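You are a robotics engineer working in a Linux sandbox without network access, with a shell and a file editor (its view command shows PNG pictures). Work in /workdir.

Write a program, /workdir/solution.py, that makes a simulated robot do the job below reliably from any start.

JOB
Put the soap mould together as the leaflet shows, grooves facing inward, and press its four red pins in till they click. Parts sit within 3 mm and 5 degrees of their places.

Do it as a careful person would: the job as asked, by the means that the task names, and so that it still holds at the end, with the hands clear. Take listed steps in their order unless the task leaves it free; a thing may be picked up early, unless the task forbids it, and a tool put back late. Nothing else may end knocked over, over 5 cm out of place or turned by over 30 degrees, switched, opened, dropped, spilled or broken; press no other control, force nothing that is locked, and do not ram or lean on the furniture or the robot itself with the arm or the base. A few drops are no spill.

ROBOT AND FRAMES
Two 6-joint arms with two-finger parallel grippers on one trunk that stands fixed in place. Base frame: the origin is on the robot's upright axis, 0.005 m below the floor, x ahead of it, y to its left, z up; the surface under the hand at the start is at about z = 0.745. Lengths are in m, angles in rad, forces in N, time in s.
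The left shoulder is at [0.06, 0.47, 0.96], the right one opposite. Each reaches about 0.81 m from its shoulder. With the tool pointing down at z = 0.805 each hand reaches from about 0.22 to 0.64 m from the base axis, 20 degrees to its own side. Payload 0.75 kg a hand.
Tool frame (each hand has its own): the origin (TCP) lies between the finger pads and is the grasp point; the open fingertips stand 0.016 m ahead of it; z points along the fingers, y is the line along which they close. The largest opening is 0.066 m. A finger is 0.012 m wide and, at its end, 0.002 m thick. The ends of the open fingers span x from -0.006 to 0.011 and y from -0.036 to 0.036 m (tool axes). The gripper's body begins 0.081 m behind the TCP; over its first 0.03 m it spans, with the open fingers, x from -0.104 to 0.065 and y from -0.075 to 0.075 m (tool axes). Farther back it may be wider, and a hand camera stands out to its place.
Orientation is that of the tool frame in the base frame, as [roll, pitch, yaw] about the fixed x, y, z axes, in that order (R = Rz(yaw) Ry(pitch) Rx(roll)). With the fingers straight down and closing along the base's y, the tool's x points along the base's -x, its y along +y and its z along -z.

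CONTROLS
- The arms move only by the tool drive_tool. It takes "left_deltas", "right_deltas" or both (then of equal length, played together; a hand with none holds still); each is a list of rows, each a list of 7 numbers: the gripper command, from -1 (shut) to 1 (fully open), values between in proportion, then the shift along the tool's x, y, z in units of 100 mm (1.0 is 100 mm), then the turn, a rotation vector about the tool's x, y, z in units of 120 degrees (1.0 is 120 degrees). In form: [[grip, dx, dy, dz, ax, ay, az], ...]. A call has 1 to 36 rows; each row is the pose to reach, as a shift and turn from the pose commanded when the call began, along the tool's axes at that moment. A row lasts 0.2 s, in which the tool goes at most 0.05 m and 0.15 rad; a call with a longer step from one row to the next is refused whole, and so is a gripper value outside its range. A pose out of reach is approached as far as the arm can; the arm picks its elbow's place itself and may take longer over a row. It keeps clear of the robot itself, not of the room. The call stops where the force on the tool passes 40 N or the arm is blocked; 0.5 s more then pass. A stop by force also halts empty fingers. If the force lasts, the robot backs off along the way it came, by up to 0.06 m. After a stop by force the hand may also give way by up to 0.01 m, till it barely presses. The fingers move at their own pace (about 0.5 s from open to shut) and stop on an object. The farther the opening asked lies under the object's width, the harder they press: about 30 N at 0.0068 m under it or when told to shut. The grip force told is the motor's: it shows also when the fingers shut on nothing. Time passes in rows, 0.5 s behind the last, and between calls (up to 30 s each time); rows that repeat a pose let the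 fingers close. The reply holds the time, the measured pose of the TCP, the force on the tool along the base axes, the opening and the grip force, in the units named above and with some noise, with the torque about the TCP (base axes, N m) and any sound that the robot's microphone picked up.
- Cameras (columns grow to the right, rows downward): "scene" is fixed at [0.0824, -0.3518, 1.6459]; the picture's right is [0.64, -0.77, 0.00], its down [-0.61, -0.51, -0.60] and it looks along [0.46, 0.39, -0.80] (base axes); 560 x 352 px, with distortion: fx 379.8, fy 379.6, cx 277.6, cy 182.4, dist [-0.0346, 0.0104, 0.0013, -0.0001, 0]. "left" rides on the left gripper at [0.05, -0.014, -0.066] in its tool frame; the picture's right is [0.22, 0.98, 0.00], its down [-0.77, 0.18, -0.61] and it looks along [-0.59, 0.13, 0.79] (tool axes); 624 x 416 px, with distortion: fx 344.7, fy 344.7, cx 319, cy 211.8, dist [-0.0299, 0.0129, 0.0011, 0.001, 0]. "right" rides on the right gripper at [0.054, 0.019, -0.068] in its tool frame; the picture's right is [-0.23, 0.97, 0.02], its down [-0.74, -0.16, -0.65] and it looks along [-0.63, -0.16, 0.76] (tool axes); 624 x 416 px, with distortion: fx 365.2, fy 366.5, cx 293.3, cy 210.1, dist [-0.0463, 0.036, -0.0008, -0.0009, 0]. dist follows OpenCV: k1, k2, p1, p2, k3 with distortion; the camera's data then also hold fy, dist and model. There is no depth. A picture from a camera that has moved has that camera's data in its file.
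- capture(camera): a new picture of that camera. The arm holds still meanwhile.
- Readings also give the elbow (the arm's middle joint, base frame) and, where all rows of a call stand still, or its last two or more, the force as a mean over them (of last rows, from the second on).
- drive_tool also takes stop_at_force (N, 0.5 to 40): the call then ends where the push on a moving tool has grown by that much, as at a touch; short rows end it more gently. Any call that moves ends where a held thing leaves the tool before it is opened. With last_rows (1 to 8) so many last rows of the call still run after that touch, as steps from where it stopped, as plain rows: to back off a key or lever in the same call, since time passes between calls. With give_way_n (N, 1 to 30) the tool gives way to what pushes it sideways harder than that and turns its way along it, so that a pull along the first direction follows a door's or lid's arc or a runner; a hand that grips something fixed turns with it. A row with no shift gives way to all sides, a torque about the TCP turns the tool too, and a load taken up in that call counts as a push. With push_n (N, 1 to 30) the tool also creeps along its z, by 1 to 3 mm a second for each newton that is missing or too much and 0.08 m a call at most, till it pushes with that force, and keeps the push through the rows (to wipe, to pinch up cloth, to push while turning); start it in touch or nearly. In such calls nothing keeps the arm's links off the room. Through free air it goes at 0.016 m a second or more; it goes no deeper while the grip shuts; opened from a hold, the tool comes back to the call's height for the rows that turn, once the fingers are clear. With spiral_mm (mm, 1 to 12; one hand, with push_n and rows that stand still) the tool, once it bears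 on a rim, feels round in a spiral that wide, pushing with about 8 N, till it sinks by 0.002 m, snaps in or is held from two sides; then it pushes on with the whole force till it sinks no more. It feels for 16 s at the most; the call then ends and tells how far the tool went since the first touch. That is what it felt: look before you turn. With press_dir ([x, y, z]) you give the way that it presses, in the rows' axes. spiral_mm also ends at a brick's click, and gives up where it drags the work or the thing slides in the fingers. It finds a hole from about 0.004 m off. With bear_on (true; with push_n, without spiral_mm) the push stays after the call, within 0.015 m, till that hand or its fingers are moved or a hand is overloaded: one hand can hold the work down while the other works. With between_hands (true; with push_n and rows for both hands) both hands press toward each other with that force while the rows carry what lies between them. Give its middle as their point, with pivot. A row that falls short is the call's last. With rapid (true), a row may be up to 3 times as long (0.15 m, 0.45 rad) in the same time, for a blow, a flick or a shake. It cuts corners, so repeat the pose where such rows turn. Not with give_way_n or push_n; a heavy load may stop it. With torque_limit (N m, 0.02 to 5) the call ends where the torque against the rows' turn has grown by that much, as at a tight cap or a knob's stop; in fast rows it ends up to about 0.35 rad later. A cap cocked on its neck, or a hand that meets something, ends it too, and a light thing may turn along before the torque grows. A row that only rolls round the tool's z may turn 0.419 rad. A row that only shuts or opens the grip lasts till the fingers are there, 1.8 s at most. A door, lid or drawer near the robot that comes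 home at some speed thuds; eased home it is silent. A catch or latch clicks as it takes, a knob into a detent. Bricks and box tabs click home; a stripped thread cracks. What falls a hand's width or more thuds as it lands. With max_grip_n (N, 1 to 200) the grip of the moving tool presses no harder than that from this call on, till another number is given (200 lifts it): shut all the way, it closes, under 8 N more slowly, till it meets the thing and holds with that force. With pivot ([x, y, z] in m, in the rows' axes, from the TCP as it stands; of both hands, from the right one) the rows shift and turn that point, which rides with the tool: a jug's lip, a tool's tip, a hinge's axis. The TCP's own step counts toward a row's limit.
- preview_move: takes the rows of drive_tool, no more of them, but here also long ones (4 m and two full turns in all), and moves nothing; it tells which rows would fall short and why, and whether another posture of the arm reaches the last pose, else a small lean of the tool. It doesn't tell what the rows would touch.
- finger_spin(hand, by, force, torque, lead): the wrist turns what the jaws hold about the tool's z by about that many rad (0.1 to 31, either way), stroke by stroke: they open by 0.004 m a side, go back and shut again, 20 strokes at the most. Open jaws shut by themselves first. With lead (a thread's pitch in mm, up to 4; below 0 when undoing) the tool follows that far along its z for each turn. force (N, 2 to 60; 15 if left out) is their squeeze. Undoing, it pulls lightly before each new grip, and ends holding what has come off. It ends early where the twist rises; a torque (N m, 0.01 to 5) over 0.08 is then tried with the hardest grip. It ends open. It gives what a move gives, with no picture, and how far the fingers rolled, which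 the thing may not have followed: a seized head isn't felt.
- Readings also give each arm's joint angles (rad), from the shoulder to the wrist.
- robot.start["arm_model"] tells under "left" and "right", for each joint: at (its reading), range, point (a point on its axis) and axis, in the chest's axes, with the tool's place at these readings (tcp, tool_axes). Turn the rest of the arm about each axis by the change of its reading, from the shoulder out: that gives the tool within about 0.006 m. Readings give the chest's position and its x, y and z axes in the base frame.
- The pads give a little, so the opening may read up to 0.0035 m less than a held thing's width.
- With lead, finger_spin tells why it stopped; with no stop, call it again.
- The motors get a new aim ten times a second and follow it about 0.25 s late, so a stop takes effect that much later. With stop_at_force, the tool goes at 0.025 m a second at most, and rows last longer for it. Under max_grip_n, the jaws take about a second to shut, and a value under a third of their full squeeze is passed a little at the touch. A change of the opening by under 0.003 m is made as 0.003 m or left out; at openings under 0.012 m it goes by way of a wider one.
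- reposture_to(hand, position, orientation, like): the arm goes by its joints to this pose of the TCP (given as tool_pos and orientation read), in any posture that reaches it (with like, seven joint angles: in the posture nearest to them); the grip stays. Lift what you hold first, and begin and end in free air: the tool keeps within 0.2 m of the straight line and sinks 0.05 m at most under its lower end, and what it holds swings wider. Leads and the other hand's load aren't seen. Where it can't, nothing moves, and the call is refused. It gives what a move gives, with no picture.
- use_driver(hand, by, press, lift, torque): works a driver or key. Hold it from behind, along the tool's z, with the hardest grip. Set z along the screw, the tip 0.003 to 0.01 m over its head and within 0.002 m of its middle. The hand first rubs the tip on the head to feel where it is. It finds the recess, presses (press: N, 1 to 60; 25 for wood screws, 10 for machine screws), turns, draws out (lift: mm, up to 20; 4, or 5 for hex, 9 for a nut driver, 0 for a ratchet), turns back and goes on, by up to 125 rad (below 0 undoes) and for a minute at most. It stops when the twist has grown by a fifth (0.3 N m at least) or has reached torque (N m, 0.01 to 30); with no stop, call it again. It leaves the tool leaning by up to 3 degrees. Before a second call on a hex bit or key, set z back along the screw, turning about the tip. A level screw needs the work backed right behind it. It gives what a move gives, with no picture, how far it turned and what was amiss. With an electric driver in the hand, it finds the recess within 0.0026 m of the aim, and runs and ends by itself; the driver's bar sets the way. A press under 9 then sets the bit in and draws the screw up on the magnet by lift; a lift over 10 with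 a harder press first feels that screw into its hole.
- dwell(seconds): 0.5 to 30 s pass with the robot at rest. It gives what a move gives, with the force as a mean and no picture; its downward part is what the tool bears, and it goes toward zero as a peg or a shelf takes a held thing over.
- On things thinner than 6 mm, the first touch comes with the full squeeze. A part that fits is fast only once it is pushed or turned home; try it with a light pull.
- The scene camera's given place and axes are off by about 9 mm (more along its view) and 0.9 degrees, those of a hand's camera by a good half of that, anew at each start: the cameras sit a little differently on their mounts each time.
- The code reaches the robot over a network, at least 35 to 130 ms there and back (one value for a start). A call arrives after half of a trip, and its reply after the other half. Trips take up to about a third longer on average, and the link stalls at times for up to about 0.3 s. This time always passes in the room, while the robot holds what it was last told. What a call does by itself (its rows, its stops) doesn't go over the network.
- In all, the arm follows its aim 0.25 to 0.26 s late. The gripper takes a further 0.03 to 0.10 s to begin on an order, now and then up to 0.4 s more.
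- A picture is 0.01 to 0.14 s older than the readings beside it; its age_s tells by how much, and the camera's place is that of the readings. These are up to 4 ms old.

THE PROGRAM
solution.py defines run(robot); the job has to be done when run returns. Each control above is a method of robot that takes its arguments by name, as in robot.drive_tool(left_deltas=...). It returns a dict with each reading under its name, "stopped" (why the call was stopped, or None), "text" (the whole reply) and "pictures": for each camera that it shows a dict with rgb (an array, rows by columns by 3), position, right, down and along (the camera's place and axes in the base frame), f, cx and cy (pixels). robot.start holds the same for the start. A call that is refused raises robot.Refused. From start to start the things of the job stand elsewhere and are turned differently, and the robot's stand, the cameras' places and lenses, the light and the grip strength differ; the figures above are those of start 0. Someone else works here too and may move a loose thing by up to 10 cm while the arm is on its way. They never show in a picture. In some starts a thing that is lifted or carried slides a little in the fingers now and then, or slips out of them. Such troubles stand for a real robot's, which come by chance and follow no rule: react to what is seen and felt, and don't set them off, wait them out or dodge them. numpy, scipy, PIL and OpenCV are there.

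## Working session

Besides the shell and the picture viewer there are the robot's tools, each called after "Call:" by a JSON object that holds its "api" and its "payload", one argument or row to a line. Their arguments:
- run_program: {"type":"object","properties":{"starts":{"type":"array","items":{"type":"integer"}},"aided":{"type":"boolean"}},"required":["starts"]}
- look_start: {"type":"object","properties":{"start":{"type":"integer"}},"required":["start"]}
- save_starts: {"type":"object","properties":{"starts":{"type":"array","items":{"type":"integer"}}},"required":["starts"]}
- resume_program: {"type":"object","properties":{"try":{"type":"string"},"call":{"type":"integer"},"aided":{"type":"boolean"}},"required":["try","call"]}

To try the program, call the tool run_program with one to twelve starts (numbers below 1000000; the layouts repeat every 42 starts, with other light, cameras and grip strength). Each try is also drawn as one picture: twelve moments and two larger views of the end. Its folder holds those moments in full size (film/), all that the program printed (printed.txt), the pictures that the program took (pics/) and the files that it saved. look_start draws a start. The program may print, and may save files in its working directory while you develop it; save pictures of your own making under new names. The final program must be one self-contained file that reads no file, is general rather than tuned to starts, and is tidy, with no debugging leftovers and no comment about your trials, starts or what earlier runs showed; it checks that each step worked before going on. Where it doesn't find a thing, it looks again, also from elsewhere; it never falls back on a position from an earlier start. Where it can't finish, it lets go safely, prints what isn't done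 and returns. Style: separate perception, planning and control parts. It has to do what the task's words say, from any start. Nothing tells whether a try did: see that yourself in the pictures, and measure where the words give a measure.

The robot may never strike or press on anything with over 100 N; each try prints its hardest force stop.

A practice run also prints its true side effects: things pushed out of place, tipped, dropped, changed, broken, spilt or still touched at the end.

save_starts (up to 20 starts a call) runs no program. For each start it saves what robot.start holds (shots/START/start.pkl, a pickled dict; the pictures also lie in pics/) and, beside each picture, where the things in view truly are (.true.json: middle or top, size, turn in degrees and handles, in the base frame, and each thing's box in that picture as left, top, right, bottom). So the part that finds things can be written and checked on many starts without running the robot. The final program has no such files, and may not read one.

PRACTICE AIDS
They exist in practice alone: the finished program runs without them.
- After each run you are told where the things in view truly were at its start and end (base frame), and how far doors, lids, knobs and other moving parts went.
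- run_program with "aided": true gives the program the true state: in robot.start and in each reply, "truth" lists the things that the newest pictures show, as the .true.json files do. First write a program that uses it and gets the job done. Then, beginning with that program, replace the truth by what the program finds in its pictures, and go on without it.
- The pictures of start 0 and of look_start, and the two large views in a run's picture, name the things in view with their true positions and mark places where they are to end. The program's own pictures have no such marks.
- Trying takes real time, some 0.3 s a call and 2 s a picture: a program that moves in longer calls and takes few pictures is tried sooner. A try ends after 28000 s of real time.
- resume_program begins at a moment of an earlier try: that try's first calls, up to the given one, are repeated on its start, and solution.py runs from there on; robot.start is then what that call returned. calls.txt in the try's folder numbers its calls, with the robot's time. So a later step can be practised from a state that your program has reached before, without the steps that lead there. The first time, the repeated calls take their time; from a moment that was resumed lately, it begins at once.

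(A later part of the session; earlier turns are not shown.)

View /workdir/runs/052_start294/film.png

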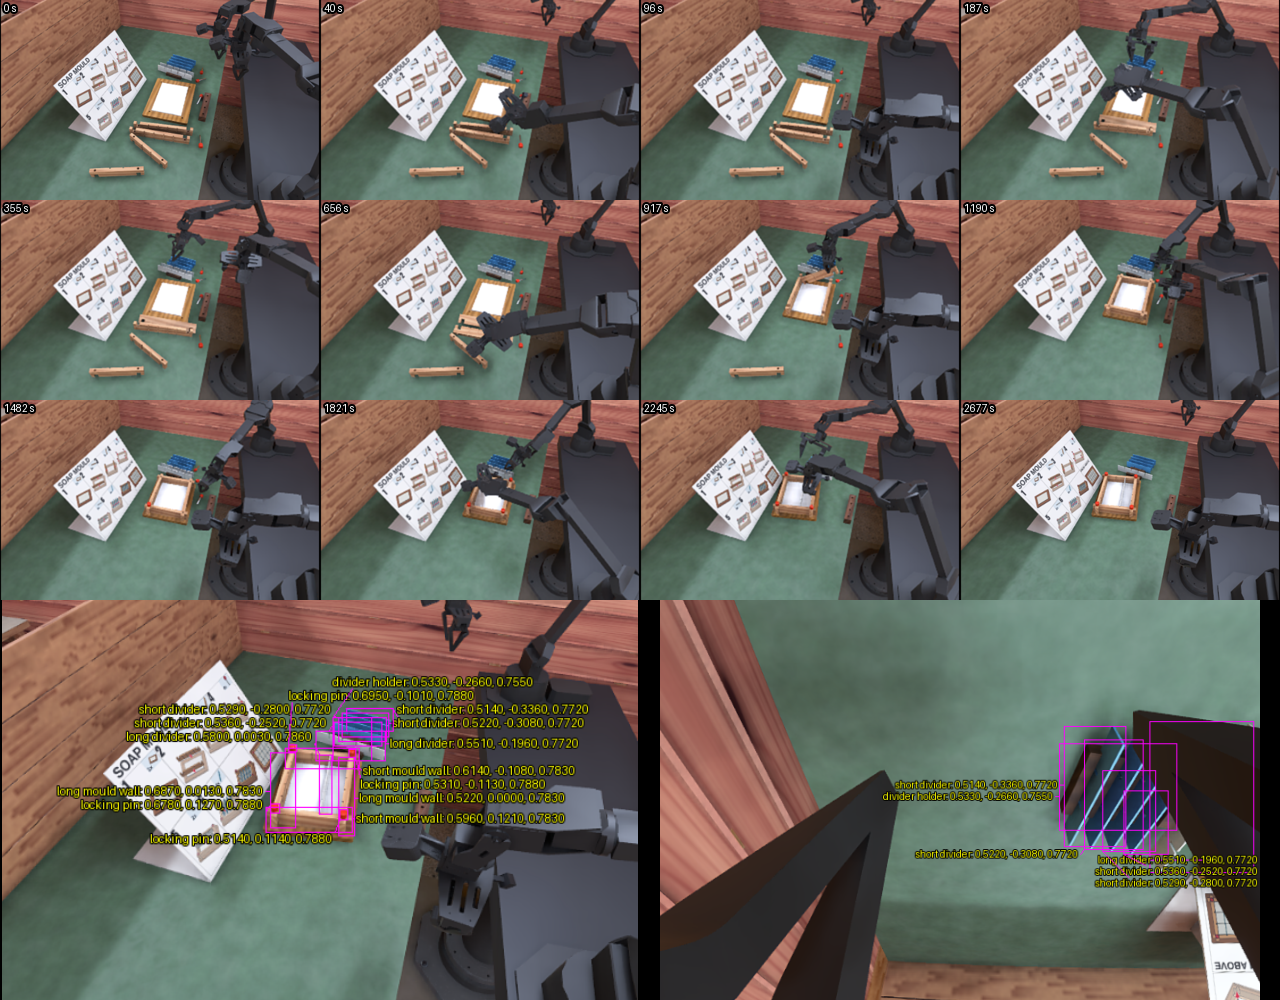

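```bash
cd /workdir && ls && ls src && wc -l src/* && df -h . && cp tmp/solution_045.py solution.py && diff -r src src_045 | head -150
```

```text
dev
pics
runs
shots
solution.py
src
src_029
src_035
src_036
src_038b
src_039
src_043
src_045
start0
tmp
tools
a_geometry.py
b_robot.py
c_parts.py
d_vision.py
e_finding.py
f_tracking.py
g_planning.py
h_routes.py
i_driver.py
j_skills.py
k_job.py
   118 src/a_geometry.py
   135 src/b_robot.py
   377 src/c_parts.py
   313 src/d_vision.py
   438 src/e_finding.py
   232 src/f_tracking.py
   183 src/g_planning.py
   591 src/h_routes.py
   236 src/i_driver.py
   453 src/j_skills.py
   196 src/k_job.py
  3272 total
Filesystem      Size  Used Avail Use% Mounted on
/dev/vda        252G   56G   26G  69% /
diff -r src/f_tracking.py src_045/f_tracking.py
59,74d58
< def try_slip(views, bench, arm, x, z, pitch):
<     """Fits a load as if it had slid and swung so far between the pads; gives the quality and the pose."""
<     part, tool = arm.load, arm.tool()
<     part.pose = tool @ shift(x, 0, z + 0.01) @ turn("y", pitch) @ shift(z=-0.01) @ arm.hold
<     twists = pad_twists(tool, part, span(0.007, 0.001), span(0.007, 0.001), span(0.09, 0.01))
<     return try_pose(views, [part], bench.parts, hold_spread(tool, part), twists), part.pose
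< 
< 
< def find_dangling(views, bench, arm):
<     """The best quality and pose for a bar that has swung far down, as the other hand's camera sees it."""
<     views = [view for view in views if view.arm is not arm]
<     pitches = -np.copysign(np.arange(0.48, 2, 0.16), arm.hold[0, 3])
<     slips = grid(span(0.024, 0.012), span(0.012, 0.012), pitches)
<     return max((try_slip(views, bench, arm, *slip) for slip in slips), key=lambda find: find[0])
< 
< 
80a65,70
> 
>     def attempt(x, z, pitch):
>         part.pose = tool @ shift(x, 0, z + 0.01) @ turn("y", pitch) @ shift(z=-0.01) @ arm.hold
>         twists = pad_twists(tool, part, span(0.007, 0.001), span(0.007, 0.001), span(0.09, 0.01))
>         return try_pose(views, [part], bench.parts, hold_spread(tool, part), twists), part.pose
> 
88c78
<         found = try_slip(views, bench, arm, *slip)
---
>         found = attempt(*slip)
91,94d80
<     if carried and quality < POOR and part.kind != "pin":
<         if (found := find_dangling(views, bench, arm))[0] > FAIR:
<             quality, pose = found
<         note(" dangling", found[0])  #DBG
diff -r src/h_routes.py src_045/h_routes.py
378,382c378,381
<     else:  # on any long side or, as a last resort, just as it hangs from the hand
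<         attitudes = np.r_[turn("x", rolls), [turn("y", np.pi) @ frame(arm.hold[:3, :3])]]
<         heights = np.abs(attitudes[:, 2, :3]) @ part.size / 2
<         variants = shift(z=heights) @ attitudes @ shift(z=-heights[0])
<         extra = np.array([0, 30, 30, 30, 55]) + 60 * ("divider" in part.kind)
---
>     else:
>         heights = np.abs(turn("x", rolls)[:, 2, :3]) @ part.size / 2
>         variants = shift(z=heights) @ turn("x", rolls) @ shift(z=-heights[0])
>         extra = 30 * (rolls != 0) + 60 * ("divider" in part.kind)
434,436c433,435
<         taken, distrust = self.grasps[other][passed.argmin()], 3 ** min(arm.failures, 5) - 1
<         return [Step(fitted + distrust, index, "fit", arm, part),
<                 Step(passed.min() + distrust / 2, taken, "hand over", arm, part),
---
>         taken = self.grasps[other][passed.argmin()]
>         return [Step(fitted + 2 * arm.failures ** 2, index, "fit", arm, part),
>                 Step(passed.min() + arm.failures ** 2, taken, "hand over", arm, part),
diff -r src/j_skills.py src_045/j_skills.py
112c112
<         views, planned = [driver.capture(taker), driver.capture(giver)], giver.hold
---
>         views = [driver.capture(taker), driver.capture(giver)]
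114,116d113
<         slip = offset(inverse(giver.hold) @ PADS, inverse(planned) @ PADS)
<         if length(slip[:3]) > 0.016 or length(slip[3:]) > 0.35:
<             raise Setback(f"the {part.kind} has slid too far in the fingers")
diff -r src/k_job.py src_045/k_job.py
6c6
< MOST_STEPS, MOST_SETBACKS = 150, 10  # in all, and in a row
---
> MOST_STEPS, MOST_SETBACKS = 150, 8  # in all, and in a row
```

```bash
cd /workdir && cat src/f_tracking.py src/k_job.py
```

```text
# ==================================================================================================
# Perception: keeping track of the loose parts, the mould and the hands' loads
# ==================================================================================================

POOR, FAIR, GOOD = 0.3, 0.36, 0.45  # qualities of a fit


def hold_basis(tool, part):
    """Turns twists about the fingertips, along the tool's axes, into twists of a held part."""
    axes, lever = tool[:3, :3], part.pose[:3, 3] - apply(tool, [0, 0, 0.01])
    return np.block([[axes, np.cross(axes.T, lever).T], [np.zeros((3, 3)), axes]])


def hold_spread(tool, part, looseness=1.0):
    """How unsure a held part's pose is: mostly along the pads, and a little by the arm's readings."""
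    basis = hold_basis(tool, part) * looseness * [0.003, 0.0005, 0.003, 0.02, 0.06, 0.012]
    return basis @ basis.T + spread(0.3 * MM, 0.0015)


def pad_twists(tool, part, along, deep, pitch):
    """Twists of a part between the pads: all combinations of some steps along x and z and round y."""
    return grid(along, [0], deep, [0], pitch, [0]) @ hold_basis(tool, part).T


def cocking_twists(part):
    """Twists of a bar that is gripped from edge to edge, and so may have rolled between the pads."""
    steps = grid(span(0.003, 0.001), span(0.002, 0.001), span(0.003, 0.001), span(0.3, 0.02), [0], [0])
    steps[:, 1] += steps[:, 3] * part.size[2] / 2
    return steps @ np.kron(np.eye(2), part.pose[:3, :3].T)


def slide_along(views, bench, part, covariance):
    """Moves a bar to where it fits best along its length, which its long edges alone don't tell."""
    pose, finds = part.pose, []
    twists = np.outer(span(0.009, 0.001), np.r_[pose[:3, 0], 0, 0, 0])
    for slide in span(0.045, 0.015):
        part.pose = pose @ shift(slide)
        quality = try_pose(views, [part], bench.parts, covariance, twists)
        finds.append((quality - abs(slide) - 0.04 * bool(slide), part.pose))
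    part.pose = max(finds, key=lambda find: find[0])[1]
    note("  slide", np.array([q for q, _ in finds]) * 100, length(part.pose[:3, 3] - pose[:3, 3]) / MM)  #DBG


def centred(hold):
    """A pin's hold, set right so that the pin lies midway between the pads and parallel to them."""
    head = hold @ shift(z=HEAD_MIDDLE * MM)
    twist = np.r_[0, -head[1, 3], 0, np.cross([0, head[1, 2], 0], head[:3, 2])]
    return nudge(head, twist) @ shift(z=-HEAD_MIDDLE * MM)


def swing_pin(views, bench, pin, tool):
    """Swings a held pin's point round its head to where both edges of the shaft show."""
    axis, closing = pin.pose[:3, 2], tool[:3, 1]
    swings = grid(span(0.16, 0.008), span(0.048, 0.008)) @ [closing, np.cross(axis, closing)]
    twists = np.c_[np.cross(axis, swings) * HEAD_MIDDLE * MM, swings]
    try_pose(views, [pin], bench.parts, hold_spread(tool, pin), twists)


def try_slip(views, bench, arm, x, z, pitch):
    """Fits a load as if it had slid and swung so far between the pads; gives the quality and the pose."""
    part, tool = arm.load, arm.tool()
    part.pose = tool @ shift(x, 0, z + 0.01) @ turn("y", pitch) @ shift(z=-0.01) @ arm.hold
    twists = pad_twists(tool, part, span(0.007, 0.001), span(0.007, 0.001), span(0.09, 0.01))
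    return try_pose(views, [part], bench.parts, hold_spread(tool, part), twists), part.pose


def find_dangling(views, bench, arm):
    """The best quality and pose for a bar that has swung far down, as the other hand's camera sees it."""
    views = [view for view in views if view.arm is not arm]
    pitches = -np.copysign(np.arange(0.48, 2, 0.16), arm.hold[0, 3])
    slips = grid(span(0.024, 0.012), span(0.012, 0.012), pitches)
    return max((try_slip(views, bench, arm, *slip) for slip in slips), key=lambda find: find[0])


def find_load(views, bench, arm, carried=False):
    """Searches for how the load lies between the fingers, first where it was, then ever more widely."""
    part, tool = arm.load, arm.tool()
    if part.kind == "pin":
        arm.hold = centred(arm.hold)
        part.pose = tool @ arm.hold
    cocked = cocking_twists(part) if arm.opening > 0.03 else None
    quality, pose = try_pose(views, [part], bench.parts, hold_spread(tool, part), cocked), part.pose
    first = quality  #DBG
    slips = grid(span(0.024 * carried, 0.012), span(0.012 * carried, 0.012), span(0.48, 0.16))
    for slip in slips[np.argsort(length(slips * [1, 1, 0.06]))]:
        if quality > GOOD and slip[:2 if part.kind == "pin" else 3].any():  # a pin's head fits at any slant
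            continue
        found = try_slip(views, bench, arm, *slip)
        if found[0] > (max(quality, POOR) + 0.06 if slip.any() else quality + 0.04):
            quality, pose = found
    if carried and quality < POOR and part.kind != "pin":
        if (found := find_dangling(views, bench, arm))[0] > FAIR:
            quality, pose = found
        note(" dangling", found[0])  #DBG
    note(" load", first, quality, offset(inverse(tool) @ pose @ inverse(arm.hold), np.eye(4)) * 1e3, arm.opening / MM)  #DBG
    if quality > POOR:
        part.pose = pose
        if part.kind == "pin":
            swing_pin(views, bench, part, tool)
        elif carried:
            slide_along(views, bench, part, hold_spread(tool, part))
        arm.hold = inverse(tool) @ part.pose
    part.pose = tool @ arm.hold
    return quality > POOR


def follow(views, bench, parts, reach=0.008):
    """Looks for some resting parts near where they were; leaves them there if the fit is poor."""
    before = parts[0].pose
    lean = slot_lean(parts[0]) * (len(parts) == 1)
    along, across, yaw = span(reach, reach / 6), span(reach, reach / 8), span(6 * reach, reach)
    twists = sliding_twists(before, along, across, yaw, lean)
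    quality = try_pose(views, parts, bench.parts, part_spread(parts[0]), twists)
    note("  follow", parts[0].kind, len(parts), quality, offset(parts[0].pose, before) * 1e3)  #DBG
    if quality < POOR:
        move_together(parts, before)
    return quality > POOR


def belied(views, bench, parts):
    """Whether some parts should show well in the views, but don't."""
    found, expected = Fit(trace_all(views, parts, bench.parts, 4), None).evidence(width=2.0)
    return expected > 40 and found < POOR * expected


def track_part(views, bench, part):
    """Fits a loose part and its neighbours anew; tells whether it is still about where it was."""
    others, before = [other for other in bench.loose if other is not part], part.middle
    for holder in others:
        if holder.kind == "holder" and part.gap_to(holder) < -0.002:
            follow(views, bench, [part] + [other for other in others if other.gap_to(holder) < -0.002])
    for other in others:
        if part.gap_to(other) < 0.04:
            follow(views, bench, [other], 0.003)
    found = follow(views, bench, [part])
    if found and part.kind != "pin":
        slide_along(views, bench, part, part_spread(part))
    keep("part", views, part, bench.parts)  #DBG
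    return found and length(part.middle - before) < 0.02


def find_seated(views, bench, part, least=FAIR):
    """Tells whether a part is at its seat, and finds how it lies there: maybe some way up, or askew."""
    if part.kind == "pin":
        ways = shift(z=np.arange(0, 0.05, 0.008))
    else:
        first, second = grid(*[[0] + [height * MM for height, _ in GATES[part.kind]]] * 2).T
        ways = shift(z=(first + second) / 2) @ turn("y", (first - second) / part.size[0])
    if part.kind == "short wall":  # down in its laps, it may have slid outward with the long walls
        first, second = grid(*[(0, -0.006, -0.012)] * 2)[1:].T
        ways = np.r_[ways, shift(y=(first + second) / 2) @ turn("z", (first - second) / part.size[0])]
    twists = grid(span(0.003, 0.001), span(0.003, 0.001), span(0.004, 0.001), [0], [0], [0])
    views, before, finds = closest_views(views, part, 4) or views, part.pose, []
    covariance = flat_spread(1 * MM, 0.01, 2 * MM, 0.015)
    for part.pose in (before, *bench.seat_pose(part.kind, part.seat) @ ways):
        quality = try_pose(views, [part], bench.parts, covariance, twists)
        finds.append((quality - (0.1 if part.checked else 0.04) * bool(finds), part.pose))
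    quality, part.pose = max(finds, key=lambda find: find[0])
    note("  seated", part.kind, part.seat, np.array([q for q, _ in finds]) * 100)  #DBG
    if quality < least * (0.58 if part.kind == "long divider" else 1):  # white on white
        part.pose = before
        return False
    fit(views, bench.parts, [([part], covariance)], [other for other in bench.mould if other is not part])
    return True


def review_mould(views, bench):
    """Checks the parts in the mould, and looks for any more in the seats whose turn it is."""
    for part in bench.mould[:0:-1]:
        if find_seated(views, bench, part):
            bench.judge(part)
        elif not part.checked or belied(views, bench, [part]):
            bench.parts.remove(part)
    for kind, index in bench.open_seats:
        part = Part(kind, bench.seat_pose(kind, index), bench.base.scale, index)
        vacant = all((other.kind, other.seat) != (kind, index) for other in bench.parts)
        if vacant and (kind, index) in bench.due_seats and find_seated(views, bench, part, GOOD):
            doubles = [other for other in bench.parts if other.kind == kind and part.gap_to(other) < 0]
            if all(other in bench.loose for other in doubles):
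                bench.parts = [other for other in bench.parts if other not in doubles] + [part]
                bench.judge(part)


def find_mould(views, bench):
    """Finds the mould anew, wherever it may have been moved; tells whether that worked."""
    mould, rough, finds = bench.mould, find_base(views, bench.table), []
    for pose in [bench.base.pose] + ([rough.pose] if rough else []):
        move_together(mould, pose)
        twists = sliding_twists(pose, span(0.016, 0.002), span(0.016, 0.002), span(0.07, 0.01))
        finds.append((try_pose(views, mould, bench.parts, flat_spread(0.004, 0.02), twists), bench.base.pose))
    quality, pose = max(finds, key=lambda find: find[0])
    move_together(mould, pose)
    note("mould", quality, pose[:3, 3] / MM, yaw_of(pose) / DEG)  #DBG
    return quality > POOR


def catch_up(views, bench, wall):
    """Follows an unpinned wall if it fits clearly better a little way off; gives how unsure its pose is."""
    before, slide = wall.pose, np.r_[wall.pose[:3, 0], 0, 0, 0] * MM
    play = flat_spread(0.3 * MM, 0.003) + np.outer(slide, slide)
    twists = sliding_twists(before, span(0.004, 0.001), span(0.003, 0.0005), span(0.024, 0.004))
    staying, wall.pose = try_pose(views, [wall], bench.parts, play), before
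    if try_pose(views, [wall], bench.parts, play, twists) < staying + 0.07:
        wall.pose = before
    if belied(views, bench, [wall]):
        if not follow(views, bench, [wall]) or bench.is_free(wall) and not bench.sits(wall):
            raise Setback(f"a {wall.kind} has left its place")
    return play


def track_mould(views, bench, arm=None):
    """Fits the mould as a whole, then part by part together with an arm's load."""
    mould, pinned = bench.mould, sum(part.kind == "pin" and part.checked for part in bench.mould) > 1
    before = bench.base.pose  #DBG
    for part in mould[1:]:
        if pinned and part.checked:
            part.pose = bench.seat_pose(part.kind, part.seat)
    if belied(views, bench, mould) and not follow(views, bench, mould):
        raise Setback("the mould is not where it was")
    fit(views, bench.parts, [(mould, flat_spread(0.4 * MM, 0.002))])
    groups = [([arm.load], hold_spread(arm.tool(), arm.load, 0.3))] if arm else []
    for part in mould[1:]:
        if not part.checked:
            groups.append(([part], spread(0.001, 0.01)))
        elif pinned or part.kind == "pin":
            groups.append(([part], flat_spread(0.15 * MM, 0.0015)))
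        else:
            groups.append(([part], catch_up(views, bench, part)))
    fit(views, bench.parts, groups, [bench.base])
    note("  mould", offset(bench.base.pose, before)[[0, 1, 5]] * 1e3, *[bench.misses(p)[:2, :2] / MM for p in mould if "wall" in p.kind])  #DBG
    if arm:
        arm.hold = inverse(arm.tool()) @ arm.load.pose
# ==================================================================================================
# The job
# ==================================================================================================

NOMINAL_TABLE = 0.745
MOST_STEPS, MOST_SETBACKS = 150, 10  # in all, and in a row
MISHAPS = Setback, ValueError, LookupError, cv2.error  # the latter from a fit with nothing to go on
SURVEYS = (((0.28, 0.02), (0.34, 0.24), (0.56, 0.22), (0.47, 0.35), (0.6, 0.44), (0.38, 0.46)),
           ((0.36, 0.08), (0.22, 0.16), (0.26, 0.38), (0.5, 0.56), (0.7, 0.5), (0.68, 0.3), (0.45, 0.2)))


class Job:
    def __init__(self, robot):
        self.driver = Driver(robot)
        self.bench = Bench(self.driver.arms, NOMINAL_TABLE)
        self.skills = Skills(self.driver, self.bench)
        self.skills.job = self  #DBG
        self.router = None
        self.agenda = [self.get_bearings, self.take_stock, self.draw_base_near]  # to do before going on
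        self.reviewed = False  # whether the mould has been looked over since it was last touched

    def locate_base(self):
        bench, views = self.bench, [self.driver.capture()]
        for arm in bench.arms:
            self.skills.go(arm, arm.rest)
        base = None if bench.setbacks else find_base(views + [self.driver.capture()], bench.table)
        for x, y in np.roll([(0.46, 0.06), (0.46, -0.06), (0.46, 0.2), (0.46, -0.2), (0.36, 0.01)],
                            -bench.setbacks, 0):
            if base is None:
                arm = bench.arms[int(y < 0)]
                base = find_base([self.skills.look(arm, np.array([x, y, bench.table]), 0.42)], bench.table)
                self.skills.go(arm, arm.rest)
        if base is None:
            raise Setback("the mould's base is not to be seen")
        bench.base = base

    def get_bearings(self):
        """Finds the base, and calibrates both arms on it."""
        bench, views = self.bench, []
        for arm in bench.arms:
            arm.set_errors(0 * arm.errors)
        self.locate_base()
        for arm in bench.arms:
            for posture in plan_calibration(bench, arm, 11):
                self.skills.go(arm, posture)
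                views.append(self.driver.capture(arm))
            self.skills.go(arm, arm.rest)
        views = calibrate(bench.arms, bench.base, views)
        if min(sum(view.arm is arm for view in views) for arm in bench.arms) < 8 - bench.setbacks:
            raise Setback("the pictures of the base disagree")
        for arm in bench.arms:
            arm.tint = find_tint([view for view in views if view.arm is arm], bench.base)
        keep("calibrated", views, bench)  #DBG
        bench.table, bench.homes["base"] = bench.base.pose[2, 3], Part("base", bench.base.pose, 1)
        bench.parts = [bench.base, find_leaflet(views + [self.driver.capture()], bench)]

    def look_at_mould(self, count=2):
        """Finds the mould anew in at least so many views, and gives them."""
        bench, views = self.bench, []
        for distance, arm in itertools.product((0.3, 0.36, 0.44), bench.arms):
            if not arm.load:
                views.append(self.skills.look(arm, bench.base.middle, distance, views))
                if len(views) >= count and find_mould(views, bench):
                    return views
        raise Setback("the mould is not to be found")

    def take_stock(self, views=()):
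        """Looks over the table for the loose things, and again from elsewhere if any are lacking."""
        bench, views = self.bench, list(views)
        for targets in SURVEYS:
            for arm, sign in zip(bench.arms, (1, -1)):
                for target in np.c_[np.multiply(targets, [1, sign]), [bench.table] * len(targets)]:
                    if not len(bench.outline) or bench.inset(target) > -0.03:
                        views.append(self.skills.look(arm, target, 0.35))
                self.skills.go(arm, arm.rest)
            keep("stock", views, bench)  #DBG
            bench.outline = find_outline(views, bench)
            bench.fence = find_fence(bench.outline)
            find_stock(views, bench)
            note("STOCK", len(bench.parts), [kind for kind in SEATS if lacking(bench, kind)])  #DBG
            sure = all(part.quality > GOOD for part in bench.loose)
            if sure and not any(lacking(bench, kind) for kind in (*SEATS, "block")):
                break

    def draw_base_near(self):
        for _ in range(3):
            if plan := plan_draw(self.bench):
                self.skills.draw_base(*plan)
                self.look_at_mould()

    def review(self):
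        views = self.look_at_mould(4)
        keep("review", views, self.bench)  #DBG
        review_mould(views, self.bench)
        self.reviewed = True

    def recover(self):
        """Gets the hands clear after a setback, and looks at things anew."""
        bench = self.bench
        self.get_clear()
        views = self.look_at_mould()
        if any(arm.load for arm in bench.arms):
            review_mould(views, bench)
        else:
            self.take_stock(views)

    def get_clear(self):
        bench = self.bench
        for arm in bench.arms:
            if arm.load and arm.opening < EMPTY_OPENING:
                bench.parts.remove(arm.load)
                arm.load = None
        for arm in bench.arms:
            if bench.clearance(*arm.balls(loaded=True)) < ELBOW_ROOM / 2:
                self.skills.rise(arm)

    def advance(self):
        """Takes the next step toward filling one of the seats whose turn it is."""
        bench, skills, self.reviewed = self.bench, self.skills, False
        kinds, indices = zip(*bench.due_seats)
        for arm in bench.arms:
            if arm.load and arm.load.kind != kinds[0]:
                return skills.put_down(arm, plan_lay_aside(bench, arm))
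        if not any(arm.load for arm in bench.arms):
            if plan := plan_clearing(bench, kinds[0]):
                return skills.pick(*plan)
            for part in bench.mould[1:]:
                if not part.checked:
                    return skills.press_home(part) if part.kind == "pin" else skills.coax_home(part)
            if kinds[0] == "pin" and (plan := plan_slide(bench)):
                return skills.slide(*plan)
        if not self.router or self.router.sample.kind != kinds[0]:
            self.router = Router(bench, kinds[0])
        step = self.router.next_step(indices)
        note("ROUTE", harness.rdesc(step))  #DBG
        if step.action == "pick":
            skills.pick(step.arm, step.part, step.target)
        elif step.action == "hand over":
            skills.hand_over(step.arm, step.target)
        elif step.action == "put down":
            skills.put_down(step.arm, step.target)
        else:
            Fitting(skills, step.arm, step.target).perform()

    def work(self):
        bench, fewest = self.bench, len(self.bench.open_seats)
        for _ in range(MOST_STEPS):
            if 14 - len(bench.open_seats) >= harness.STOP: return  #DBG
            if bench.setbacks >= MOST_SETBACKS or self.reviewed and not bench.open_seats:
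                break
            try:
                if self.agenda:
                    self.agenda[0]()
                    self.agenda.pop(0)
                elif bench.open_seats:
                    self.advance()
                else:
                    self.review()
                checkpoint(self, f"step{14 - len(bench.open_seats)}")  #DBG
            except MISHAPS as setback:
                if not isinstance(setback, Setback): note("CRASH", harness.traceback.format_exc())  #DBG
                print(f"Setback: {setback}.")
                note("SETBACK", setback)  #DBG
                bench.setbacks += 1
                for arm in bench.arms:
                    arm.failures += 1
                if bench.parts and self.recover not in self.agenda:
                    self.agenda.insert(0, self.recover)
                checkpoint(self, "setback")  #DBG
            if len(bench.open_seats) < fewest:
                bench.setbacks, fewest = 0, len(bench.open_seats)
        self.finish()

    def finish(self):
        """Lays down what is still held, takes the hands away and tells how the job stands."""
        bench = self.bench
        for arm in bench.arms * 3:
            with suppress(*MISHAPS):
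                self.get_clear()
                if arm.load:
                    self.skills.put_down(arm, plan_lay_aside(bench, arm))
        for arm in bench.arms:
            with suppress(*MISHAPS):
                self.skills.go(arm, arm.rest)
        undone = [kind for kind, _ in bench.open_seats]
        undone += [part.kind for part in bench.parts if part.checked and not bench.sits(part)]
        for kind in SEATS:
            if kind in undone:
                print(f"Not done: {undone.count(kind)} of the {kind}s are not in place.")
        if not undone:
            print("The mould is put together and its pins are pressed home.")
        note("FINISH", undone)  #DBG


def run(robot):
    Job(robot).work()
```

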